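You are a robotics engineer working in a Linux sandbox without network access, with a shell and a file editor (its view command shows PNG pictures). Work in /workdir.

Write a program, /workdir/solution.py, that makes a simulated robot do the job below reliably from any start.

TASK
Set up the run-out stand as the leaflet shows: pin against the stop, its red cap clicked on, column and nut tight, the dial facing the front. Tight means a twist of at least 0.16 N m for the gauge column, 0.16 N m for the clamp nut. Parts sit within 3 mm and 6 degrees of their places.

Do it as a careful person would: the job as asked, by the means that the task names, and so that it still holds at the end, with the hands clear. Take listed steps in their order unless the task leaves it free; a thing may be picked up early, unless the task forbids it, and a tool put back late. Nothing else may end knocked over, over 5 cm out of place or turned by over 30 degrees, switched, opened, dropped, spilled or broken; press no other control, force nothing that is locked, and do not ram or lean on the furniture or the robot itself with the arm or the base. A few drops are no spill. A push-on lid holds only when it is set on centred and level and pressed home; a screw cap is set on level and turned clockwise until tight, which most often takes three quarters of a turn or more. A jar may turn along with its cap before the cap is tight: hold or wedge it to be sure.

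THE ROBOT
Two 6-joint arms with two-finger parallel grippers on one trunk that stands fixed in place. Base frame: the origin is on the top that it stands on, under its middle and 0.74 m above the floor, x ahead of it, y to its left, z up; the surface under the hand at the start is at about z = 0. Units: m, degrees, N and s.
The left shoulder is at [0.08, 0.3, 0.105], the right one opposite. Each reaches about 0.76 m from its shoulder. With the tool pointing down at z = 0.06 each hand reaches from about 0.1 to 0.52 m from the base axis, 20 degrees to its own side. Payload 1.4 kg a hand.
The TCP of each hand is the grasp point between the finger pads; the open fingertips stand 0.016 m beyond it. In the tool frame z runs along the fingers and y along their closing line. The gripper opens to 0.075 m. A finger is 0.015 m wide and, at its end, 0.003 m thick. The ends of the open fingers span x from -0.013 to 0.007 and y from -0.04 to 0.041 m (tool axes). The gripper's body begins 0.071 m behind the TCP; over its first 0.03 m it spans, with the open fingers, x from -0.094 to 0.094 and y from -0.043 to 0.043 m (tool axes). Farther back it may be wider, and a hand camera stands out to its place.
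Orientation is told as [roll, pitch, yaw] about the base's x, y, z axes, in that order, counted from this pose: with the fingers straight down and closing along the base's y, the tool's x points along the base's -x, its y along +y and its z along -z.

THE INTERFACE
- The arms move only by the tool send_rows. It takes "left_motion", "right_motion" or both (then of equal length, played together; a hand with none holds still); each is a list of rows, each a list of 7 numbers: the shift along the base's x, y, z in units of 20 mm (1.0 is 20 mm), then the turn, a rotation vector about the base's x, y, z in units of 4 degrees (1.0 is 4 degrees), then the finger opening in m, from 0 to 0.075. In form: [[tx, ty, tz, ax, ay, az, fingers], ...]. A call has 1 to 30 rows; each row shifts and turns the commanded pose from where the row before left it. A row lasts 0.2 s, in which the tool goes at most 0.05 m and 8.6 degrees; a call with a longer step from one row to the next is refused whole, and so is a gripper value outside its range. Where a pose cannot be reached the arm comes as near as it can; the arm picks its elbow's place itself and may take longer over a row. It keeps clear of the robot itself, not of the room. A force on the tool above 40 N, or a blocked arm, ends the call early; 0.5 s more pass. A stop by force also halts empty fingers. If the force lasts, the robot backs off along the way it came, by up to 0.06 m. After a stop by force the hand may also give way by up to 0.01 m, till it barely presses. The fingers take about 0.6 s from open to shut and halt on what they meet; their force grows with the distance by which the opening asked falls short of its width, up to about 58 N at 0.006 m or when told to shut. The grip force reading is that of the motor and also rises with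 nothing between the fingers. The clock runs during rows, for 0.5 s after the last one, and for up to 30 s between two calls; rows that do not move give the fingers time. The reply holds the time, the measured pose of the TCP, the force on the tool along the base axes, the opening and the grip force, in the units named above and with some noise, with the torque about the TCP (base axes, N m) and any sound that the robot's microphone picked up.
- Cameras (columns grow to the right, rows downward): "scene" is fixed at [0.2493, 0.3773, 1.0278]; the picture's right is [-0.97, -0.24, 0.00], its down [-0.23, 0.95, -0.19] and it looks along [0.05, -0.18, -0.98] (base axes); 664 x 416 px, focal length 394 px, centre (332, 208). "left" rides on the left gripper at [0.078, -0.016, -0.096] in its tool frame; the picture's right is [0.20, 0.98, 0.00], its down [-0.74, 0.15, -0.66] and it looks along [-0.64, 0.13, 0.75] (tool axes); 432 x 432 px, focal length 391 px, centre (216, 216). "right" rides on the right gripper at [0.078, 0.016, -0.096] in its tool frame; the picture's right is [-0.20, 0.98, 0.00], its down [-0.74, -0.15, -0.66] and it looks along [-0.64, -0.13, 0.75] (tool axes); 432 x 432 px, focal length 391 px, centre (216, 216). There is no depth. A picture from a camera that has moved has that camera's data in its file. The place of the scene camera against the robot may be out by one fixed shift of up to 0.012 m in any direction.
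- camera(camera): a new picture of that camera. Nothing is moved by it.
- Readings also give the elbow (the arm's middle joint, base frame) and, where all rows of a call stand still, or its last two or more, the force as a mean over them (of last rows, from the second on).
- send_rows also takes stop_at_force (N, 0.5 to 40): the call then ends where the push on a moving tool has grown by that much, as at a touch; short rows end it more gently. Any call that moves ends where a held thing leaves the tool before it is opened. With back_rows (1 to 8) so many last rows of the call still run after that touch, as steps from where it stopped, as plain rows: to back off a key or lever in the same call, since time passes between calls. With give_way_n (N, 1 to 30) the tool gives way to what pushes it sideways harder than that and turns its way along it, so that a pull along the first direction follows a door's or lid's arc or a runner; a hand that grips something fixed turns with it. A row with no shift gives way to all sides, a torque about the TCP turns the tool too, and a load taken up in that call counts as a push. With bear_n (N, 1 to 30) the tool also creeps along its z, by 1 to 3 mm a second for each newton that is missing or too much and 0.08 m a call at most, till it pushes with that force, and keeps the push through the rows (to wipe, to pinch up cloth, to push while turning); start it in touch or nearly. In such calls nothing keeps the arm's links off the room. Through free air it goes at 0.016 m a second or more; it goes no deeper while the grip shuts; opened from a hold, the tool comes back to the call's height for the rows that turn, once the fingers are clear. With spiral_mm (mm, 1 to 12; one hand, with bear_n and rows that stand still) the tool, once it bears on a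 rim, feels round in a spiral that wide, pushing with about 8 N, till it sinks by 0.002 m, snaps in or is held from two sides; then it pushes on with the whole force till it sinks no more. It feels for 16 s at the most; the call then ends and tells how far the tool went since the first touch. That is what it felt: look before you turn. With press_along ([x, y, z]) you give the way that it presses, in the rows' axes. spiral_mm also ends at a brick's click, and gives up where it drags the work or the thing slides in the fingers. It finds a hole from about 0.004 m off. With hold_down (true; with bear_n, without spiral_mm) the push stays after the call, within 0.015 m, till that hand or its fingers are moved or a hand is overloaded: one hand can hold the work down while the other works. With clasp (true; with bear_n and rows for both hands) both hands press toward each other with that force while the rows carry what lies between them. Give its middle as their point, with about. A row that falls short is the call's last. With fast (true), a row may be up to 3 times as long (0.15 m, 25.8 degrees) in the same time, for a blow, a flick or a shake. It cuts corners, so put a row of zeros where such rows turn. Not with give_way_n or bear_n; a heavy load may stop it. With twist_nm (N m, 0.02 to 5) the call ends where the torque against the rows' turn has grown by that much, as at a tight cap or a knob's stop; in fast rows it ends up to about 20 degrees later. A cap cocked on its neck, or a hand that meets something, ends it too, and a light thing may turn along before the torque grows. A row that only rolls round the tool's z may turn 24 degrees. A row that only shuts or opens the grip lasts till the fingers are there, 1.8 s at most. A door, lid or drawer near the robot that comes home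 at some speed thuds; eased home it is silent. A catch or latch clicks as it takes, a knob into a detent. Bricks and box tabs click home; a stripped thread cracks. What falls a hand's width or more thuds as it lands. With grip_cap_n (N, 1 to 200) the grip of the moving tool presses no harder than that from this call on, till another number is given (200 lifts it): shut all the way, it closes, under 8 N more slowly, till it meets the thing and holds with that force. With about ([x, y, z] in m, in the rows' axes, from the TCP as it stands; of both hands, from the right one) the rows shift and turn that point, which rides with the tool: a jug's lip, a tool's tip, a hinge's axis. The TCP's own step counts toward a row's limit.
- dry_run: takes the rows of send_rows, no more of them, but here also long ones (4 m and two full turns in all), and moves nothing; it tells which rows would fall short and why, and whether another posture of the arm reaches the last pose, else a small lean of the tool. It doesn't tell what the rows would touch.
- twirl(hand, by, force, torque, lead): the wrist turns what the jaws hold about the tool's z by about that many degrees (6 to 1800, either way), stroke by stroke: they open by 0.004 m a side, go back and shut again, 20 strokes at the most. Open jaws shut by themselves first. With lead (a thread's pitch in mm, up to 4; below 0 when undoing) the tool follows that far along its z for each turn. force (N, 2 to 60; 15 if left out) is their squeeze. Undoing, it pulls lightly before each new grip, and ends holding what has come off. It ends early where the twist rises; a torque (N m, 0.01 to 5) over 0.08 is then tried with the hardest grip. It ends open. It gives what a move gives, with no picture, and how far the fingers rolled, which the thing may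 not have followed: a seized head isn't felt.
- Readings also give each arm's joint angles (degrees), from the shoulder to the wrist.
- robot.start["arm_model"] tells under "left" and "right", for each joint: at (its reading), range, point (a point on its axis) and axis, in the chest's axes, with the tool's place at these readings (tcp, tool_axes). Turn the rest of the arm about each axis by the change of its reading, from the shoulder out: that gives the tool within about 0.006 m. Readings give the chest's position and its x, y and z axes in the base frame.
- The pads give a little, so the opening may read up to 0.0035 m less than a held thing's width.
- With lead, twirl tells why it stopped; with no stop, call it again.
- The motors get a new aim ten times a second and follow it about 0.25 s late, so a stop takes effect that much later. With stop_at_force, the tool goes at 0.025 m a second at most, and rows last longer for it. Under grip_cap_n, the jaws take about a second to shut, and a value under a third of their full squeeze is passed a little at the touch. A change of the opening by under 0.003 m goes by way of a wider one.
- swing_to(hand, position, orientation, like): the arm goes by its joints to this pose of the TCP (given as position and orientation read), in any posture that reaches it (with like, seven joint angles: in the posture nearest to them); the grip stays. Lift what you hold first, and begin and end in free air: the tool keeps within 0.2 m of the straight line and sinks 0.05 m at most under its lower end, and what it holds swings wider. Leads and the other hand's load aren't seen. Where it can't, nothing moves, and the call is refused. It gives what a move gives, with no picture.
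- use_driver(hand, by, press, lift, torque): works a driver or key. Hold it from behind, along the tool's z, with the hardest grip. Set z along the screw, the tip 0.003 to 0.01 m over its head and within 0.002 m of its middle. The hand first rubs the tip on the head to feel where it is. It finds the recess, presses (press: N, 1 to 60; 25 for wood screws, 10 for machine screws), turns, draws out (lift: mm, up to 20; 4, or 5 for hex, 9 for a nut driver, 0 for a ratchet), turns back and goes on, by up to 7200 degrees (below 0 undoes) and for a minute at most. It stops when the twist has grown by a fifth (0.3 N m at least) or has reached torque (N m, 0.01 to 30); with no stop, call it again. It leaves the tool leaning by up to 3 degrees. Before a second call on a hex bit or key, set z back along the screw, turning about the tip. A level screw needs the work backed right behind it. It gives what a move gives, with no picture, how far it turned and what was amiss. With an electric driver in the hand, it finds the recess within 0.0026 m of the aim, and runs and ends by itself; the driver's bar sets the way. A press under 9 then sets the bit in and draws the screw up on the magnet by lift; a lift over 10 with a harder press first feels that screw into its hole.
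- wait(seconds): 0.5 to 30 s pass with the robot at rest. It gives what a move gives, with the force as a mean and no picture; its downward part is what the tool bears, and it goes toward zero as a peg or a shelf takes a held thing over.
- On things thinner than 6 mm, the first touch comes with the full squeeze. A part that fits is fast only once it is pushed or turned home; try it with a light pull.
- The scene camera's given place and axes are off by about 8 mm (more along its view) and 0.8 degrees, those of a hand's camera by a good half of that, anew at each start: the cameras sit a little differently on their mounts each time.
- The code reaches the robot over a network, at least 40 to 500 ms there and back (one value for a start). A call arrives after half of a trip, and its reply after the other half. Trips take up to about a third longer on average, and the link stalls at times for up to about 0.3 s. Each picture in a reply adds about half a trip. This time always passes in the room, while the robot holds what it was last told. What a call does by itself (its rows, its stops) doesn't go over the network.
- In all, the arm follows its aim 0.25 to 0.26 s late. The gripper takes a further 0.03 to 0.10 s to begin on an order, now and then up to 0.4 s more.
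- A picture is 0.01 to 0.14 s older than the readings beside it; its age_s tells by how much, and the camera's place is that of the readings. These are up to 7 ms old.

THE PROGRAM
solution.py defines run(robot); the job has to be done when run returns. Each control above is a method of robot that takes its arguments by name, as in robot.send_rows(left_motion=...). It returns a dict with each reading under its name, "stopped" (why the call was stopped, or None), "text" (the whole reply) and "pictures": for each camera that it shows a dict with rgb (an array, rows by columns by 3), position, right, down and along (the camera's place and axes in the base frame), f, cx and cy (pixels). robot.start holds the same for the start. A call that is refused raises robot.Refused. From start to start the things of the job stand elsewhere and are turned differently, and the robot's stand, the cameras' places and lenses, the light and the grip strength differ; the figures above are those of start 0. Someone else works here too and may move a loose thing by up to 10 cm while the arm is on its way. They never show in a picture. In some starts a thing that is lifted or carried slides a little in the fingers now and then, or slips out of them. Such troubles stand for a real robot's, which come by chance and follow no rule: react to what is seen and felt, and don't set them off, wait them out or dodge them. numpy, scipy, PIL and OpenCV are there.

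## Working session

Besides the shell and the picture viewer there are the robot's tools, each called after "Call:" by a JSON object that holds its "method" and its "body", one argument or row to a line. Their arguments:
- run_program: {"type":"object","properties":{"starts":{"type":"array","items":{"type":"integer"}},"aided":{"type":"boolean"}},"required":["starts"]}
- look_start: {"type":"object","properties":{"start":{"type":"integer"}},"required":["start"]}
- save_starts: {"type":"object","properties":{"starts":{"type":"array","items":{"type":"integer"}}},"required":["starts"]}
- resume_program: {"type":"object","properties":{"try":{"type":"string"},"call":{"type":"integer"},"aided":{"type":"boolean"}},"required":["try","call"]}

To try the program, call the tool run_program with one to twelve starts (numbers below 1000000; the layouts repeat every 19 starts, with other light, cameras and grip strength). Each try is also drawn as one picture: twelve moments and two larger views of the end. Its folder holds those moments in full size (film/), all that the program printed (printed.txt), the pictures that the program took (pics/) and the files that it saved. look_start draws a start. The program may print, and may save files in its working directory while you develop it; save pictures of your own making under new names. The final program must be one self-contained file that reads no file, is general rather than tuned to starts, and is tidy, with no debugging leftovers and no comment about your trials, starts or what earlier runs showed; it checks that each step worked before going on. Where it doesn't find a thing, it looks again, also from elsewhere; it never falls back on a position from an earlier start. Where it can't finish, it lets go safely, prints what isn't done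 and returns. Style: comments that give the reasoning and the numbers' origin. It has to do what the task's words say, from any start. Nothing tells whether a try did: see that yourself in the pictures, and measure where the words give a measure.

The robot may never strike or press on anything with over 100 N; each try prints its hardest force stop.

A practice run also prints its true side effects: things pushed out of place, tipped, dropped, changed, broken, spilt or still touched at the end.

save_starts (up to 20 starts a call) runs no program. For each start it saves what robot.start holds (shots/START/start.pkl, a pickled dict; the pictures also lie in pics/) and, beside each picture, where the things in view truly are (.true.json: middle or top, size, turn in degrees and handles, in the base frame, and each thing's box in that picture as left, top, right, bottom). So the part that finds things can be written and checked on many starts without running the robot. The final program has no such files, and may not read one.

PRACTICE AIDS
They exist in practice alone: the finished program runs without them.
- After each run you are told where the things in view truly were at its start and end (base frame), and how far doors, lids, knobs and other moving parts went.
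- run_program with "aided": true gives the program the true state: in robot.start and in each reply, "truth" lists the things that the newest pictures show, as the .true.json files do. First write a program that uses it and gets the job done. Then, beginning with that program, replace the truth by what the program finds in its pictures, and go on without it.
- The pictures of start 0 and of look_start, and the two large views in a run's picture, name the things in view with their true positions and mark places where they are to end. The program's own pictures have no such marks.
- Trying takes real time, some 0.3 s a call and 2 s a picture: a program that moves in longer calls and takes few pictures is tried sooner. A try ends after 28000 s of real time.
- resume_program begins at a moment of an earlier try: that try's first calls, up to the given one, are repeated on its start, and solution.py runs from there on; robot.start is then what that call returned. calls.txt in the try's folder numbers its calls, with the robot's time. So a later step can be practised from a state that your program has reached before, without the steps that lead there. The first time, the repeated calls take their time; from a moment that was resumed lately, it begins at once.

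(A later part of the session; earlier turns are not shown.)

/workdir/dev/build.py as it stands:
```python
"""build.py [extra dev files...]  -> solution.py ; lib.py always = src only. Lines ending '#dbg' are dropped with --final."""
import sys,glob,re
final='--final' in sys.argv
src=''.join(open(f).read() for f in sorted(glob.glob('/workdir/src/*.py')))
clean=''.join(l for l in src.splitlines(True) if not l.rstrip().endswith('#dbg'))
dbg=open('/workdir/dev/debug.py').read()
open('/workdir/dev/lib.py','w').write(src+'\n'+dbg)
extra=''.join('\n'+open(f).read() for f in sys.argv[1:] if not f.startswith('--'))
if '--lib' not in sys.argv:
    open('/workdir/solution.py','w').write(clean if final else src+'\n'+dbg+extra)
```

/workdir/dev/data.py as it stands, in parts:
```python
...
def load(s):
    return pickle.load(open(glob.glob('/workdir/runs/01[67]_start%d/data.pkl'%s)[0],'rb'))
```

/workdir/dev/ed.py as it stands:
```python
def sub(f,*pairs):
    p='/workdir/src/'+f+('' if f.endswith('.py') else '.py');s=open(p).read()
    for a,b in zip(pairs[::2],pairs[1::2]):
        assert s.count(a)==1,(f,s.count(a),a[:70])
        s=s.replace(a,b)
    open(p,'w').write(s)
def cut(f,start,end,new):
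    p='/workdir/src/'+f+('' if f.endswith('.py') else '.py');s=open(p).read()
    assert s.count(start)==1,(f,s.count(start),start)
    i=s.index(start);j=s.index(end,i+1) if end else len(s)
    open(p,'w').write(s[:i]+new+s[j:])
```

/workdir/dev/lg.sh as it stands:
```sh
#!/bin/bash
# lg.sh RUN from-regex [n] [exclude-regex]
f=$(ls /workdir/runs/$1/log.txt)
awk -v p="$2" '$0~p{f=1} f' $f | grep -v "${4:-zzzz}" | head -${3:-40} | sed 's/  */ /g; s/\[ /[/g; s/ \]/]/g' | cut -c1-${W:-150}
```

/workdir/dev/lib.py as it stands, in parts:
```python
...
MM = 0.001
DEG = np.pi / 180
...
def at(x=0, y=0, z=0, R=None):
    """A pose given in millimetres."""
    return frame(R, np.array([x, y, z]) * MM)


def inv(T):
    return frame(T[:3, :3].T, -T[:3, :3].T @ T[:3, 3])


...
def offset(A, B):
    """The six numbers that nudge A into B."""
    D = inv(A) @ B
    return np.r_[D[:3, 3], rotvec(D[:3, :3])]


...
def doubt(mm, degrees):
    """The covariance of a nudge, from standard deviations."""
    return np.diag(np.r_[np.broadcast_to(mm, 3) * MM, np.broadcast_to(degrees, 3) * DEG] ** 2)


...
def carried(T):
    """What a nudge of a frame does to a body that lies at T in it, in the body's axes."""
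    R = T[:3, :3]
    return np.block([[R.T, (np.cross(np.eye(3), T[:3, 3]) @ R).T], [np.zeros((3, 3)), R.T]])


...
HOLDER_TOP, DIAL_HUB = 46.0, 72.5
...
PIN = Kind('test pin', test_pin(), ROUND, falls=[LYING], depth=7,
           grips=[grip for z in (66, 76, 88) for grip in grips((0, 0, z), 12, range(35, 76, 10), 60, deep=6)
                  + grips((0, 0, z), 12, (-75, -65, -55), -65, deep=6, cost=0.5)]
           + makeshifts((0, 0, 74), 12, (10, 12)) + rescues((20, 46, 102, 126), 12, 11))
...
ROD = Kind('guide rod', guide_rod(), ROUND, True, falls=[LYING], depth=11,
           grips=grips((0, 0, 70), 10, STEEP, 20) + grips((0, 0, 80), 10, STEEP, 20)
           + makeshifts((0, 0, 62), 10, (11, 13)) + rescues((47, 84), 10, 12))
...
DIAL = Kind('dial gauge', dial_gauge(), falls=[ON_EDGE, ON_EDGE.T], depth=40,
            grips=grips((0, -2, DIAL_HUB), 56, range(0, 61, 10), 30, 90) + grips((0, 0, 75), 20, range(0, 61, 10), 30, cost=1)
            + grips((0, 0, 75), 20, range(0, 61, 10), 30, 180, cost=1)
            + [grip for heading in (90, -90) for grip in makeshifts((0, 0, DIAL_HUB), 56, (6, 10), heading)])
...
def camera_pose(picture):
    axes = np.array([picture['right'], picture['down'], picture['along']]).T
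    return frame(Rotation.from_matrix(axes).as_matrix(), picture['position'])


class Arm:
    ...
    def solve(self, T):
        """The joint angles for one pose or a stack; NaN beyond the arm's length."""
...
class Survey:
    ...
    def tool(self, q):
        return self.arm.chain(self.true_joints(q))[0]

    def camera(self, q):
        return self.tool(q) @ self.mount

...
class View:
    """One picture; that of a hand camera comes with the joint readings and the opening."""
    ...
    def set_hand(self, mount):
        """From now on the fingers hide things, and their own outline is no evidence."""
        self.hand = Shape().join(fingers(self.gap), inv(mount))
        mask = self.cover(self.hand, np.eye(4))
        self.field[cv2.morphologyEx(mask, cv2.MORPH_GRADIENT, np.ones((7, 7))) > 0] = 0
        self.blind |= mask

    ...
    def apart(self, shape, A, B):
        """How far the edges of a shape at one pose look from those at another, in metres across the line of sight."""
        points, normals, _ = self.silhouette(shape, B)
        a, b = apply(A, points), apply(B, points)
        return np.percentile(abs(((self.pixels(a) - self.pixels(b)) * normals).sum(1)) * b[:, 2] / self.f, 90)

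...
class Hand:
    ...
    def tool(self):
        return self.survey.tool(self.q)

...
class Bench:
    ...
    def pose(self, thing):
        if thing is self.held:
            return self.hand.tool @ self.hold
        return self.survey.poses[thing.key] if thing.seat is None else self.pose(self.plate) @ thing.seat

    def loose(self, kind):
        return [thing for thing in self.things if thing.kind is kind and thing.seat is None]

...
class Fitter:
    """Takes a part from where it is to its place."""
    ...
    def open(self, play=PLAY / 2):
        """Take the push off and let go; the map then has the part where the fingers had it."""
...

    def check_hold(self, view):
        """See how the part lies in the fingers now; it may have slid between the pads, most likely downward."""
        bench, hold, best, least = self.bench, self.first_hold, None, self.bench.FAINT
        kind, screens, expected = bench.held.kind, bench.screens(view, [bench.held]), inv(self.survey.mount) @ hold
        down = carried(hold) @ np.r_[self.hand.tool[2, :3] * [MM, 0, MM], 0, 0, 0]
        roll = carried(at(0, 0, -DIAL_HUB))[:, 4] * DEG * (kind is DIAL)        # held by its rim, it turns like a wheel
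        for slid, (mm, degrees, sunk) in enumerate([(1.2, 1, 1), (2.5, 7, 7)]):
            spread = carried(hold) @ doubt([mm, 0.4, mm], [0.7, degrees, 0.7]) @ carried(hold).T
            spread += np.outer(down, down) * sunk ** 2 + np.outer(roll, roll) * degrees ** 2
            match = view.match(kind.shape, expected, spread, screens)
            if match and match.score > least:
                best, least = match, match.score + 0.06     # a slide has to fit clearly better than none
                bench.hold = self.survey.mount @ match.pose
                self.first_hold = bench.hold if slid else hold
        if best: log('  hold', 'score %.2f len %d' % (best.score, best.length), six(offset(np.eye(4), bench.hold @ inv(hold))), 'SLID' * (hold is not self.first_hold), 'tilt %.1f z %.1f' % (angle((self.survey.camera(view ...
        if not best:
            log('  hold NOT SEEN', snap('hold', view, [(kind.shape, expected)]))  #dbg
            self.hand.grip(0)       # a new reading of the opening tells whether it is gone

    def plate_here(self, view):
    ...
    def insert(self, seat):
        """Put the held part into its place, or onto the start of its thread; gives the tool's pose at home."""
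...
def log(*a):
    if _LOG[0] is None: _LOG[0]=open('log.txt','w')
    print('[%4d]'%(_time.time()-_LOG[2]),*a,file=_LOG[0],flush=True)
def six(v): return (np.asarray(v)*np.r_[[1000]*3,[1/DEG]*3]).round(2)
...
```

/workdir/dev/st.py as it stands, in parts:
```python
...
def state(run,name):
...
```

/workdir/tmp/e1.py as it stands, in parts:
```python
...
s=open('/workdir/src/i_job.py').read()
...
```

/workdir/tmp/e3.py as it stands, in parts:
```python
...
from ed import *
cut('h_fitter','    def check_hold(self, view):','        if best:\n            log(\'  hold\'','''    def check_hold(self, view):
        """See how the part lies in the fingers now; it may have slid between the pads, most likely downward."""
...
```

```bash
cd /workdir; grep -h -A0 'SLID' runs/02[2-4]_*/log.txt | wc -l; for d in runs/02[2-4]_*; do awk -v d=$d '/STEP/{k=$0; sub(/.*STEP [0-9]+ /,"",k); sub(/ .*t=.*/,"",k); k=substr($0,index($0,"STEP")+5,14)} /SLID/{sub(/.*hold/,""); print substr(d,6),k,$0}' $d/log.txt; done | cut -c1-150 | sed 's/score //; s/len //; s/SLID//' | awk '{n++; if(n%1==0)print}' | head -70
```

```text
193
022_start0 2 end stop the  0.85 95 [ 0.01  0.12 -0.44  0.78  1.99 -0.39]  tilt 91.9 z 21.3 [(90, 19)] 87
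022_start0 3 test pin the  0.86 49 [ 0.79  0.13 -1.4  -0.12  0.74 -0.21]  tilt 90.2 z 78.8 [(90, 79)] 111
022_start0 3 test pin the  0.87 46 [-0.71 -0.01 -0.65  0.08  6.64  0.4 ]  tilt 95.5 z 71.3 [(96, 72)] 113
022_start10 1 vee block th  0.72 152 [ 1.85 -0.1  -1.41 -0.27  0.48 -0.37]  tilt 0.2 z 33.8 [(0, 43), (0, 34)] 65
022_start10 2 end stop  t=  0.73 91 [ 2.03  0.06 -2.38  0.81 -1.31 -0.02]  tilt 2.2 z 45.1 [(0, 42)] 77
022_start10 2 end stop  t=  0.88 98 [ 0.61  0.07 -0.92 -0.31  0.44  0.02]  tilt 0.7 z 68.1 [(2, 68)] 78
022_start10 3 test pin  t=  0.75 100 [ 2.37 -0.19 -0.69  0.02  1.05 -0.11]  tilt 89.1 z 80.1 [(90, 82)] 87
022_start10 6 height sleev  0.85 101 [ 2.83 -0.3  -1.1  -0.19  2.28  0.2 ]  tilt 2.4 z 39.6 [(0, 39)] 119
022_start10 9 clamp nut  t  0.80 83 [-1.35  0.21  0.54 -0.15  2.05  0.04]  tilt 1.9 z 23.5 [(1, 23)] 163
022_start10 10 dial gauge   0.71 210 [ 0.53  0.07 -1.69 -0.21  0.28 -0.21]  tilt 1.0 z 115.2 [(0, 112)] 172
022_start11 2 end stop  t=  0.88 69 [ 0.57 -0.04 -1.36 -0.41 -1.63 -0.02]  tilt 0.6 z 68.1 [(1, 68)] 67
022_start11 3 test pin  t=  0.82 63 [ 3.06  0.22  0.45 -0.1  -2.2   0.04]  tilt 1.8 z 134.3 [(1, 134)] 75
022_start11 3 test pin  t=  0.84 67 [ 0.84  0.02 -1.44  0.14  4.46 -0.47]  tilt 93.3 z 82.8 [(91, 83)] 76
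022_start11 4 red cap  t=3  0.89 86 [ 1.4   0.29 -3.47 -0.4  -0.41 -0.01]  tilt 0.6 z 23.9 [(0, 22)] 87
022_start11 6 height sleev  0.86 96 [ 1.73  0.32 -3.77  0.02  0.29 -0.  ]  tilt 0.6 z 40.0 [(0, 37)] 110
022_start2 3 test pin  t=  0.78 73 [-0.   -0.04 -1.54  0.06  0.01 -0.16]  tilt 88.6 z 80.8 [(87, 80)] 84
022_start2 4 red cap  t=4  0.81 58 [ 0.86  0.37 -2.    0.37  1.25 -0.61]  tilt 1.8 z 25.5 [(0, 23)] 93
022_start2 6 height sleev  0.85 94 [ 0.62  0.35 -2.56  0.44  0.94 -0.1 ]  tilt 1.4 z 42.4 [(0, 40)] 113
022_start3 2 end stop  t=  0.82 100 [ 2.08  0.22 -0.62 -0.46 -1.36  0.14]  tilt 1.8 z 44.3 [(0, 44)] 60
022_start3 2 end stop  t=  0.85 103 [ 0.64 -0.05 -0.59  0.07  0.1  -0.19]  tilt 0.8 z 56.9 [(1, 57)] 63
022_start3 3 test pin  t=  0.78 54 [  16.21    0.1    14.76    0.16 -177.13    0.07]  tilt 88.3 z 71.3 [(89, 71)] 72
022_start3 3 test pin the  0.80 58 [ 0.28 -0.02  0.17  0.01 -7.53  0.14]  tilt 97.2 z 69.2 [(83, 68)] 79
022_start3 3 test pin the  0.84 63 [  0.76  -0.     0.05   0.02 -11.21  -0.1 ]  tilt 97.5 z 69.7 [(83, 68)] 90
022_start3 4 red cap  t=7  0.84 60 [ 1.18  0.15 -2.38 -0.02 -0.7  -0.05]  tilt 89.6 z 62.4 [(91, 60)] 115
022_start6 2 end stop  t=  0.87 87 [ 0.3   0.04 -2.36 -0.54 -1.32  0.1 ]  tilt 2.5 z 46.7 [(0, 45)] 63
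022_start6 3 test pin  t=  0.80 89 [ 1.5   0.05  0.22  0.01 -0.38  0.06]  tilt 90.2 z 70.0 [(90, 70)] 75
022_start6 4 red cap  t=4  0.79 60 [ 0.88  0.45 -4.07 -0.22 -0.68 -0.04]  tilt 1.7 z 25.8 [(1, 23)] 82
022_start6 6 height sleev  0.84 94 [ 0.8   0.43 -2.94  0.01  0.85 -0.04]  tilt 0.8 z 153.0 [(1, 153)] 99
022_start6 7 guide rod  t  0.81 63 [ 3.05  0.05  5.76  0.24  2.78 -0.09]  tilt 0.9 z 70.7 [(1, 61)] 121
022_start6 7 guide rod  t  0.86 58 [ 1.86 -0.09  3.32 -0.49  0.71  0.2 ]  tilt 2.8 z 69.3 [(1, 64)] 147
022_start6 10 dial gauge   0.82 207 [-0.99 -0.03  0.03  1.4   0.31  0.03]  tilt 2.6 z 170.9 [(2, 171)] 245
022_start7 2 end stop  t=  0.89 92 [ 0.74  0.15 -2.47 -0.31 -0.75 -0.11]  tilt 0.9 z 65.5 [(1, 66)] 62
022_start7 3 test pin  t=  0.80 105 [ 1.29  0.15 -0.8   0.03  0.37  0.17]  tilt 88.9 z 69.8 [(89, 70)] 73
022_start7 4 red cap  t=5  0.87 61 [ 1.59  0.46 -3.13 -0.28 -0.33 -0.  ]  tilt 0.6 z 23.2 [(0, 20)] 80
022_start7 6 height sleev  0.85 96 [ 1.01  0.39 -2.44  0.13  0.41 -0.04]  tilt 0.6 z 39.7 [(0, 36)] 104
022_start7 10 dial gauge   0.63 169 [ 1.1   0.06 -0.68  0.02  3.23 -0.01]  tilt 3.4 z 163.7 [(8, 164)] 158
022_start7 10 dial gauge   0.54 178 [-2.92  0.14 -1.37  0.19 16.1  -0.4 ]  tilt 17.8 z 121.9 [(29, 123)] 214
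022_start7 10 dial gauge   0.66 196 [ 1.03 -0.03 -0.28 -0.07  8.4  -0.16]  tilt 6.3 z 161.1 [(12, 163)] 226
022_start8 2 end stop  t=  0.82 97 [ 1.14 -0.03 -2.1   0.14 -3.   -0.1 ]  tilt 2.8 z 44.3 [(1, 43)] 63
022_start8 4 red cap  t=3  0.86 70 [ 1.43  0.37 -2.09  0.28  0.61 -0.1 ]  tilt 0.6 z 24.4 [(0, 22)] 80
022_start8 5 gauge column  0.59 140 [ 2.08  0.01  7.93 -0.27 -2.47 -0.  ]  tilt 3.1 z 49.3 [(0, 48)] 104
022_start8 6 height sleev  0.84 100 [ 2.01  0.5  -3.19  0.62  1.02 -0.09]  tilt 1.5 z 41.3 [(0, 37)] 116
022_start8 7 guide rod  t  0.90 58 [-1.88  0.1  -3.13 -0.02  0.56  0.01]  tilt 3.9 z 86.6 [(3, 86)] 126
022_start8 10 dial gauge   0.53 159 [ 3.34  0.61 -0.8   0.34  1.74  1.51]  tilt 2.2 z 171.9 [(1, 176)] 198
022_start8 10 dial gauge   0.37 148 [ 8.   -0.03 10.65 -0.07 -6.32  0.18]  tilt 4.7 z 163.0 [(2, 159)] 281
022_start8 10 dial gauge   0.56 157 [ 5.38  0.03  4.15 -0.41  7.93 -0.12]  tilt 8.6 z 162.7 [(8, 164)] 289
022_start8 10 dial gauge   0.47 160 [ 3.35  0.43 -1.93  0.52  3.07  0.1 ]  tilt 1.9 z 171.9 [(2, 175)] 324
024_start1 2 end stop  t=  0.83 91 [ 1.82  0.05 -0.57 -0.5  -1.   -0.19]  tilt 1.7 z 41.8 [(0, 41)] 67
024_start1 3 test pin  t=  0.81 71 [ 0.66  0.09 -2.01  0.14 -0.15  0.35]  tilt 88.5 z 78.4 [(89, 79)] 77
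024_start1 4 red cap  t=4  0.82 64 [ 3.14  0.09 -7.15 -0.16 -0.99  0.13]  tilt 90.3 z 69.5 [(92, 67)] 95
024_start1 5 gauge column  0.77 136 [ 1.2   0.03 -1.96 -0.47 -0.18  0.  ]  tilt 0.4 z 80.2 [(1, 82)] 107
024_start1 6 height sleev  0.77 98 [ 2.53  0.26 -4.18 -0.02 -0.89 -0.01]  tilt 1.1 z 39.6 [(0, 36)] 117
024_start1 8 gauge arm  t  0.65 146 [ 3.43  0.23 -2.81  0.63 -1.53 -0.54]  tilt 2.8 z 22.1 [(1, 20)] 134
024_start1 8 gauge arm  t  0.75 147 [ 1.28 -0.15 -0.79  0.34 -1.68  0.1 ]  tilt 1.9 z 133.0 [(3, 132)] 135
024_start1 9 clamp nut  t  0.86 75 [ 1.64  0.23 -2.86  0.33  2.23 -0.01]  tilt 2.5 z 25.4 [(0, 23)] 146
024_start11 3 test pin  t=  0.89 62 [ 1.68  0.05 -2.7   0.08  2.08 -0.38]  tilt 91.7 z 82.7 [(90, 82)] 77
024_start11 4 red cap  t=3  0.88 90 [ 1.96  0.28 -3.26 -0.42 -0.23  0.02]  tilt 0.5 z 24.8 [(0, 23)] 86
024_start11 4 red cap  t=3  0.92 72 [-2.99 -0.16  4.94  0.07 -1.5  -0.01]  tilt 89.2 z 50.9 [(90, 56)] 90
024_start11 4 red cap the   0.88 77 [ 1.91  0.05 -2.51  0.05  2.08 -0.09]  tilt 90.1 z 34.8 [(92, 35)] 118
024_start11 4 red cap the   0.82 81 [ 8.08  0.16 -1.8  -0.11  1.53 -0.1 ]  tilt 177.0 z 35.8 [(178, 36)] 142
024_start12 4 red cap  t=5  0.82 89 [ 2.25  0.28 -2.23 -0.08 -0.1   0.  ]  tilt 1.0 z 27.4 [(0, 23)] 93
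024_start13 4 red cap  t=4  0.86 59 [ 1.43  0.44 -2.88  0.19 -0.72 -0.39]  tilt 1.4 z 24.1 [(0, 22)] 84
024_start13 8 gauge arm  t  0.72 202 [ 1.97  0.14 -1.31  0.63 -0.92  0.07]  tilt 1.3 z 24.5 [(0, 22)] 121
024_start14 2 end stop  t=  0.76 104 [-0.98 -0.37 -4.93 -0.5   5.81 -0.17]  tilt 5.5 z 49.5 [(0, 45)] 64
024_start14 3 test pin  t=  0.85 63 [-1.13 -0.38 -3.39  0.13  0.49 -0.02]  tilt 1.0 z 134.1 [(1, 133)] 79
024_start14 3 test pin  t=  0.81 63 [ 2.59 -0.08  0.61 -0.16  3.34  0.66]  tilt 92.5 z 79.9 [(89, 82)] 80
024_start14 8 gauge arm  t  0.80 201 [ 0.76  0.05 -1.32  0.44 -0.07 -0.1 ]  tilt 0.8 z 20.9 [(1, 20)] 126
024_start15 2 end stop  t=  0.79 100 [-1.93 -0.23 -4.31 -0.37  6.56  0.55]  tilt 5.4 z 50.2 [(1, 45)] 63
024_start15 4 red cap  t=4  0.82 83 [-1.22 -0.08  0.41  0.59 -0.08 -0.  ]  tilt 0.4 z 68.8 [(0, 67)] 103
024_start15 7 guide rod  t  0.81 60 [ 0.03  0.01 -1.37 -0.12  1.52  0.04]  tilt 2.4 z 67.7 [(1, 70)] 145awk: fatal: cannot open file `runs/023_start11/log.txt' for reading: No such file or directory
```

```bash
cd /workdir; ls runs/024_start16 | grep -v '^d[0-9]' | tr '\n' ' '; ls runs/024_start16/pics | head -8; cat runs/024_start16/pics/020_left.json | head -c 700; echo; sed -n 100,108p runs/024_start16/calls.txt; cat dev/st.py; W=150 dev/lg.sh 024_start16 'STEP 3' 22 'sight|tempered|plate |slide'
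```

```text
calls.txt film film.png log.txt lost_151.pkl pics printed.txt solution.py state_00_0.pkl state_01_0.pkl state_02_0.pkl state_03_0.pkl state_03_1.pkl state_03_2.pkl state_04_0.pkl state_05_0.pkl state_06_0.pkl state_07_0.pkl state_08_0.pkl state_09_0.pkl state_10_0.pkl tap.pkl 000_left.json
000_left.png
000_right.json
000_right.png
000_scene.json
000_scene.png
004_scene.json
004_scene.png

100 196.0 s camera
101 197.5 s send_rows
102 198.3 s send_rows
103 199.1 s send_rows
104 199.8 s send_rows
105 200.6 s send_rows
106 201.3 s send_rows
107 202.2 s send_rows
108 202.9 s send_rows
from lib import *
import pickle,time,sys,lib
BYNAME={k.name:k for k in (PLATE,HOLDER,LEAFLET,VEE,STOP,PIN,CAP,COLUMN,SLEEVE,ROD,ARM,NUT,DIAL)}
class R: pass
def state(run,name):
    D=pickle.load(open('/workdir/runs/%s/%s.pkl'%(run,name),'rb'));r=R()
    r.start=D.get('start') or pickle.load(open('/workdir/shots/%d/start.pkl'%(int(run.split('start')[1])%19),'rb'))
    hands=[Hand(r,x) for x in('left','right')];h,idle=hands if D['side']=='left' else hands[::-1]
    idle.q=np.r_[idle.q[0],Hand.DRAWN_IN];h.q=D['q'];s=h.survey
    b=Bench(h,robot_body(hands,[idle]));s.errors=D['errors'];s.mount=D['mount'];b.spots=D.get('spots',[])
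    for n,pose,seat,*held in D['things']:
        t=b.plate if n==PLATE.name else Thing(BYNAME[n]);b.enter(t,pose,doubt(1,1));t.seat=seat
        if held and held[0]: b.held,b.hold=t,inv(h.tool)@pose
    s.errors=D['errors'];s.mount=D['mount']
    return b,D
[794] STEP 3 test pin t=295
[795] plan test pin direct 1.8
[800] pick test pin [5.4 0. 78.5] [180. -65. 180.] [28. 26. 95. 57. 64. -95.]
[801] sight holder score 0.85 len 118 [0.74 0.91 -0.59 0.08 -0. -0.03] 77
[802] sight test pin score 0.79 len 83 [-0.2 -0.55 -0.39 -0.07 0.05 0.03] 78
[808] gripped 0.0111 52.0 [0.29 -0.3 1.36 0.05 -0.21 0.21]
[812] hold score 0.40 len 86 [1.15 0.25 -0.49 0.13 -0.02 0.44] tilt 1.4 z 130.9 [(0, 108)] 79
[827] hold score 0.51 len 87 [-0.74 0.03 -0.82 0.23 -0.01 0.53] tilt 89.8 z 80.6 [(89, 80)] 80
[828] plate score 0.77 len 270 [0.57 -0.42 -0.93 -0.05 0.3 -0.15] 81
[828] tempered [0.69 -0.41 -0.91 -0.05 0.16 -0.13]
[828] miss [-2.96 -1.98 -10.86 -0.43 -0.28 0.12]
[839] hold score 0.45 len 86 [1.27 0.02 0.97 0.34 -0.68 0.75] tilt 90.6 z 68.6 [(95, 74)] 82
[840] plate score 0.76 len 264 [2.28 -0.95 -2.89 -0.12 -0.51 0.1] 83
[840] tempered [2.18 -1.05 -2.88 -0.25 -0.4 0.06]
[840] miss [-3.2 2.85 -2.45 -0.68 1.39 0.21]
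[850] hold score 0.48 len 94 [-1.08 0.04 -0.89 -0.42 -1.99 -0.9] tilt 89.9 z 72.0 [(94, 75)] 84
[851] plate score 0.80 len 275 [1.89 -1.3 -2.69 -0.27 -0.34 0.08] 85
[851] tempered [1.85 -1.33 -2.67 -0.31 -0.3 0.05]
[851] miss [-0.77 -1.1 -4.56 -0.06 0.86 -1.65]
[862] hold score 0.58 len 82 [1.21 0.13 -0.65 -0.23 -7.11 -0.41] SLID tilt 94.4 z 67.0 [(98, 71)] 86
[862] plate score 0.78 len 281 [1.82 -1.27 -2.75 -0.43 -0.36 -0.] 87
[862] tempered [1.91 -1.27 -2.63 -0.41 -0.33 -0.01]cat: runs/024_start16/pics/020_left.json: No such file or directory
```

```bash
cd /workdir; cat > tmp/e4.py <<'E'
import sys; sys.path.insert(0,'dev')
from ed import *
cut('h_fitter','    def check_hold(self, view):',"        if best: log('  hold'",'''    def check_hold(self, view):
        """See how the part lies in the fingers now; it may have slid between the pads, most likely downward."""
        bench, hold, best = self.bench, self.first_hold, None
        kind, screens, expected = bench.held.kind, bench.screens(view, [bench.held]), inv(self.survey.mount) @ hold
        down = carried(hold) @ np.r_[self.hand.tool[2, :3] * [MM, 0, MM], 0, 0, 0]
        roll = carried(at(0, 0, -DIAL_HUB))[:, 4] * DEG * (kind is DIAL)        # held by its rim, it turns like a wheel
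        # It may be held as it was, have slid a little or, if it is long and smooth, have run through lengthwise.
        guesses = [(0, 1.2, 1, 1), (0, 2.5, 7, 7)] + [(run, 3.5, 4, 1) for run in (-12, 12, -24, 24)] * (kind in (PIN, ROD))
        for run, mm, degrees, sunk in guesses:
            spread = carried(hold) @ doubt([mm, 0.4, mm], [0.7, degrees, 0.7]) @ carried(hold).T
            spread += np.outer(down, down) * sunk ** 2 + np.outer(roll, roll) * degrees ** 2
            match = view.match(kind.shape, expected @ at(0, 0, run), spread, screens)
            if not match or match.score < (best.score + (0.15 if run else 0.06) if best else bench.FAINT):
                continue
            # A part that merely looks a little larger or smaller in this light has not moved toward the camera.
            if not best or view.apart(kind.shape, best.pose, match.pose) > 0.001:
                best, bench.hold = match, self.survey.mount @ match.pose
                self.first_hold = bench.hold if mm > 2 else hold
''')
E
python tmp/e4.py; python dev/build.py --lib; awk '$2>296 && $2<345 && /camera/' runs/024_start16/calls.txt | tr '\n' ';'; ls runs/024_start16/pics | awk -F_ '$1>150 && $1<200' | tr '\n' ' '; cat runs/024_start16/pics/$(ls runs/024_start16/pics | grep left.json | sed -n 20p) | tr -d ' \n' | head -c 600
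```

```text
199 296.7 s camera;202 302.0 s camera;212 313.0 s camera;213 313.5 s camera;217 323.1 s camera;223 327.8 s camera;229 332.4 s camera;235 337.2 s camera;241 342.2 s camera;154_left.json 154_left.png 168_left.json 168_left.png 169_scene.json 169_scene.png 172_left.json 172_left.png 181_left.json 181_left.png 182_scene.json 182_scene.png 185_left.json 185_left.png 191_left.json 191_left.png 198_left.json 198_left.png {"position":[0.1545,0.2644,0.2383],"right":[-0.4181,0.8217,-0.3872],"down":[0.6458,0.5687,0.5095],"along":[0.6389,-0.037,-0.7685],"f":390.6,"cx":216.0,"cy":216.0,"age_s":0.036}
```

```bash
cd /workdir; cat > dev/t27.py <<'E'
from st import *
import json,glob
from PIL import Image
def pic(run,n,side):
    d=json.load(open('/workdir/runs/%s/pics/%03d_%s.json'%(run,n,side)));d['rgb']=np.array(Image.open('/workdir/runs/%s/pics/%03d_%s.png'%(run,n,side)).convert('RGB'));return d
if __name__=='__main__':
    run='024_start16';b,D=state(run,'state_03_0');h=b.hand;f=Fitter(b)
    pin=b.loose(PIN)[0];g=min(PIN.grips,key=lambda g:np.linalg.norm(g.pose[:3,3]/MM-[5.4,0,78.5]))
    for n in (211,216,222,228,234):
        p=pic(run,n,'left');h.read=camera_pose(p)@inv(h.nominal);h.q=h.arm.solve(h.read)
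        v=View(p,h.q,0.0111);v.set_hand(h.survey.mount)
        b.held=pin;b.hold=f.first_hold=inv(g.pose)
        t=time.time();f.check_hold(v);print(n,six(offset(inv(g.pose),b.hold)),time.time()-t)
E
cd tmp; PYTHONPATH=../dev python ../dev/t27.py; cat log.txt | cut -c1-140
```

```text
Traceback (most recent call last):
  File "/workdir/tmp/../dev/t27.py", line 1, in <module>
    from st import *
  File "/workdir/dev/st.py", line 1, in <module>
    from lib import *
  File "/workdir/dev/lib.py", line 7, in <module>
    import cv2
ModuleNotFoundError: No module named 'cv2'
cat: log.txt: No such file or directory
```

```bash
cd /workdir; echo $PYTHONPATH; cd tmp; python ../dev/t27.py; cat log.txt | cut -c1-140
```

```text
  File "/workdir/tmp/../dev/t27.py", line 10, in <module>
    p=pic(run,n,'left');h.read=camera_pose(p)@inv(h.nominal);h.q=h.arm.solve(h.read)
  File "/workdir/tmp/../dev/t27.py", line 5, in pic
    d=json.load(open('/workdir/runs/%s/pics/%03d_%s.json'%(run,n,side)));d['rgb']=np.array(Image.open('/workdir/runs/%s/pics/%03d_%s.png'%(run,n,side)).convert('RGB'));return d
                ~~~~^^^^^^^^^^^^^^^^^^^^^^^^^^^^^^^^^^^^^^^^^^^^^^^^^^^
FileNotFoundError: [Errno 2] No such file or directory: '/workdir/runs/024_start16/pics/211_left.json'
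cat: log.txt: No such file or directory
```

```bash
cd /workdir; ls runs/024_start16/pics | grep left.png | awk -F_ '$1>195 && $1<250' | tr '\n' ' '; sed -i 's/(211,216,222,228,234)/(212,217,223,229,235)/' dev/t27.py; cd tmp;  python ../dev/t27.py; cat log.txt | cut -c1-140
```

```text
198_left.png 202_left.png 221_left.png 225_left.png 236_left.png 241_left.png 247_left.png Traceback (most recent call last):
  File "/workdir/tmp/../dev/t27.py", line 10, in <module>
    p=pic(run,n,'left');h.read=camera_pose(p)@inv(h.nominal);h.q=h.arm.solve(h.read)
  File "/workdir/tmp/../dev/t27.py", line 5, in pic
    d=json.load(open('/workdir/runs/%s/pics/%03d_%s.json'%(run,n,side)));d['rgb']=np.array(Image.open('/workdir/runs/%s/pics/%03d_%s.png'%(run,n,side)).convert('RGB'));return d
                ~~~~^^^^^^^^^^^^^^^^^^^^^^^^^^^^^^^^^^^^^^^^^^^^^^^^^^^
FileNotFoundError: [Errno 2] No such file or directory: '/workdir/runs/024_start16/pics/212_left.json'
cat: log.txt: No such file or directory
```

```bash
cd /workdir; sed -i 's/(212,217,223,229,235)/(202,221,225,236,241,247)/' dev/t27.py; cd tmp;  python ../dev/t27.py; cat log.txt | cut -c1-140
```

```text
[   1]   hold NOT SEEN 1Traceback (most recent call last):
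  File "/workdir/tmp/../dev/t27.py", line 13, in <module>
    t=time.time();f.check_hold(v);print(n,six(offset(inv(g.pose),b.hold)),time.time()-t)
                  ~~~~~~~~~~~~^^^
  File "/workdir/dev/lib.py", line 2066, in check_hold
    self.hand.grip(0)       # a new reading of the opening tells whether it is gone
    ~~~~~~~~~~~~~~^^^
  File "/workdir/dev/lib.py", line 939, in grip
    self.send([self.aim] * 2, **options)
    ~~~~~~~~~^^^^^^^^^^^^^^^^^^^^^^^^^^^
  File "/workdir/dev/lib.py", line 900, in send
    self.note(self.robot.send_rows(**{self.side + '_motion': rows[first:first + 30]}, **options))
              ^^^^^^^^^^^^^^^^^^^^
AttributeError: 'R' object has no attribute 'send_rows'
```

```bash
cd /workdir; sed -i 's/    for n in (202/    h.grip=lambda *a:0\n    for n in (202/' dev/t27.py; cd tmp;  python ../dev/t27.py; cat log.txt | cut -c1-140
```

```text
202 [0. 0. 0. 0. 0. 0.] 1.1427266597747803
221 [0. 0. 0. 0. 0. 0.] 0.947199821472168
225 [ 0.5   1.38 26.71  0.79  4.96 -0.1 ] 0.9300868511199951
236 [  3.53  -1.03 -19.37  -0.51  -1.18   0.08] 0.8034319877624512
241 [  4.33  -1.38 -19.18  -0.69  -1.44   0.1 ] 0.9429800510406494
247 [ 10.75  -0.19 -17.31  -0.04  -5.54   0.04] 0.7074851989746094
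[   1]   hold NOT SEEN 1
[   2]   hold NOT SEEN 2
[   3]   hold score 0.41 len 59 [ 20.43   0.28 -17.55  -0.42   4.96  -0.68] SLID tilt 4.7 z 126.8 [] 3
[   4]   hold score 0.70 len 74 [-18.28  -0.33   6.41   0.28  -1.18   0.43] SLID tilt 2.4 z 108.7 [] 4
[   5]   hold score 0.79 len 74 [-18.28  -0.43   5.92   0.38  -1.44   0.58] SLID tilt 90.9 z 81.8 [] 5
[   6]   hold score 0.74 len 79 [-16.87  -0.14   4.4    0.06  -5.54   0.01] SLID tilt 94.2 z 72.7 [] 6
```

```bash
cd /workdir; for s in 1 4 5 13 14 15 16; do echo "== $s"; grep -E 'located (dial|gauge arm)|END' runs/024_start$s/log.txt | cut -c8-200; done
```

```text
== 1
  located gauge arm 2 [-0.15  0.39 -2.17  3.62 -0.24 -0.42] TRUE [-0.4 -0.1 -1.5]/-1/4
  located gauge arm 2 [-0.42  0.19  1.23 -1.41  0.32 -0.45] TRUE [-0.4 -0.1 -0.5]/-1/2
  located dial gauge 2 [-0.63 -0.11 -1.12 -0.44  0.87  0.01] TRUE [0.4 0.4 0.3]/-1/2
END [] t=1217 vee 0.8, vee 0.4, stop 0.8, pin 0.4, cap 0.9, column 1.1, sleeve 0.7, rod 0.4, arm 0.7/-1/2, nut 0.3, dial 0.6/-1/2
== 4
  located gauge arm 2 [ 0.08  0.36 -1.76  4.13 -0.68  0.08] TRUE [-0.7 -0.7 -1.6]/0/4
  located gauge arm 2 [-1.44  0.41  1.08 -1.7   0.54 -2.33] TRUE [-2.1 -0.5 -0.6]/-3/2
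  located dial gauge 2 [-2.65 -0.51 -0.51 -0.05  0.25  0.89] TRUE [-3.5 -0.8  0.2]/0/1
  located gauge arm 2 [-1.25 -0.18 -0.03 -0.16  0.51 -2.02] TRUE [-2.1 -0.5 -0.6]/-2/2
  located dial gauge 2 [-2.51 -0.09 -0.54  1.04  0.2   0.42] TRUE [-3.5 -0.8  0.2]/0/2
  located gauge arm 2 [-1.18  0.15 -0.1   0.43 -0.51 -1.88] TRUE [-2.1 -0.5 -0.6]/-2/2
  located dial gauge 2 [-1.71 -0.13 -0.66  0.41 -0.53  0.51] TRUE [-3.5 -0.8  0.2]/0/1
  located gauge arm 2 [-0.89 -0.06  0.02 -0.57  0.39 -1.29] TRUE [-1.3  0.1 -0.6]/-2/2
  located dial gauge 2 [-1.12 -0.4  -0.49  0.57  0.21 -0.16] TRUE [-2.1 -0.9  0.2]/-1/1
END [] t=1226 vee 1.1, vee 1.0, stop 0.4, pin 0.6, cap 0.2, column 1.2, sleeve 0.8, rod 0.4, arm 1.4/-1/2, nut 0.5, dial 2.3/-1/1
== 5
  located gauge arm 2 [-0.22  0.23 -1.64  3.84  0.99 -0.43] TRUE [-0.6 -0.1 -1.5]/0/4
  located gauge arm 2 [-1.87  0.2   1.08 -1.37 -1.21 -3.38] TRUE [-2.6 -1.3 -0.5]/-4/2
  located dial gauge 2 [ 3.24 -0.72 -0.06 -0.47 -0.05 -1.04] TRUE [ 3.7 -0.9  0.3]/-1/1
  located gauge arm 2 [ 1.84 -0.11  0.22 -0.23  0.64  3.26] TRUE [ 1.6 -0.4 -0.5]/3/2
  located dial gauge 2 [ 4.17 -0.36  0.13  1.05 -1.79 -0.52] TRUE [ 2.4 -1.2  0.3]/-1/3
  located gauge arm 2 [ 1.44  0.08  0.05  0.03 -0.01  2.59] TRUE [ 1.6 -0.4 -0.5]/3/2
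  located dial gauge 2 [-0.41  0.45 -0.18  1.82  0.42 -1.26] TRUE [ 1.  -1.5  0.3]/-2/3
END [] t=1611 vee 0.8, vee 0.6, stop 0.6, pin 0.8, cap 0.6, column 1.7, sleeve 0.8, rod 0.6, arm 0.9/2/2, nut 1.4, dial 1.8/-2/3
== 13
  located gauge arm 2 [-0.22  0.22 -1.79  3.81  0.07 -0.08] TRUE [-0.5 -0.7 -1.6]/0/4
  located gauge arm 2 [-2.45  0.46  1.22 -1.53 -0.5  -4.28] TRUE [-2.5  0.3 -0.6]/-5/2
  located dial gauge 2 [-1.19 -0.78 -0.76 -0.8   0.7   0.79] TRUE [-0.9  0.9  0.2]/1/1
END [] t=1267 vee 0.7, vee 1.1, stop 0.7, pin 0.6, cap 0.8, column 1.1, sleeve 0.7, rod 0.1, arm 1.2/-1/2, nut 0.3, dial 1.3/1/1
== 14
  located gauge arm 2 [ 0.33  0.42 -2.19  3.57  0.1  -0.18] TRUE [-0.9  0.2 -1.5]/0/4
  located gauge arm 2 [-0.31  0.21  1.2  -1.4  -0.18 -0.51] TRUE [-0.9  0.2 -0.5]/-1/2
  located dial gauge 2 [ 1.8   0.02 -1.02  1.07  0.36 -0.5 ] TRUE [ 1.3 -0.4  0.3]/0/2
  located gauge arm 2 [ 0.91  0.08 -0.25 -0.39 -0.11  1.07] TRUE [ 0.5 -0.1 -0.5]/1/2
  located dial gauge 2 [ 0.57 -0.25 -1.    0.13  1.92 -0.19] TRUE [2.1 0.2 0.3]/0/2
  located gauge arm 2 [ 0.6  -0.02 -0.01 -0.02 -0.17  1.1 ] TRUE [ 0.5 -0.1 -0.5]/1/2
  located dial gauge 2 [ 0.43 -0.16 -0.9   0.41  0.03  0.07] TRUE [-0.1 -0.1  0.3]/1/1
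END [] t=1322 vee 0.6, vee 0.5, stop 0.7, pin 0.7, cap 0.7, column 1.1, sleeve 0.7, rod 0.3, arm 0.9/0/2, nut 0.3, dial 0.3/1/1
== 15
  located gauge arm 2 [ 0.11  0.44 -1.96  3.97 -0.72 -0.18] TRUE [ 0.4 -0.1 -1.5]/0/4
  located gauge arm 2 [-0.52  0.31  0.93 -1.07 -0.04 -1.3 ] TRUE [-1.  -0.2 -0.5]/-1/2
  located dial gauge 2 [-2.05 -0.56 -0.19  0.52 -0.05 -0.32] TRUE [-2.5 -0.4  0.3]/0/1
  located gauge arm 2 [-1.03 -0.06  0.11 -0.4  -0.1  -1.35] TRUE [-1.8  0.5 -0.5]/-2/2
  located dial gauge 2 [ 0.14 -0.5  -0.29  0.5  -0.28 -0.23] TRUE [ 0.4 -0.3  0.3]/0/1
END [] t=1377 vee 0.4, vee 1.2, stop 0.3, pin 0.5, cap 0.7, column 1.1, sleeve 0.7, rod 0.8, arm 0.9/0/2, nut 0.3, dial 0.5/0/1
== 16
  located gauge arm 2 [-0.14  0.51 -1.66  4.02 -0.09 -0.29] TRUE [-0.6 -0.1 -1.6]/0/4
  located gauge arm 2 [-1.09  0.14  1.09 -1.8   0.05 -2.1 ] TRUE [-2.  -0.1 -0.6]/-3/2
  located dial gauge 2 [-0.61 -0.31 -0.16  0.51 -0.06  1.54] TRUE [-1.3 -0.9  0.2]/2/1
END [] t=1535 vee 0.5, vee 1.3, stop 0.5, pin 1.2, cap 0.5, column 1.4, sleeve 1.1, rod 0.1, arm 0.8/-1/2, nut 0.9, dial 1.6/2/1
```

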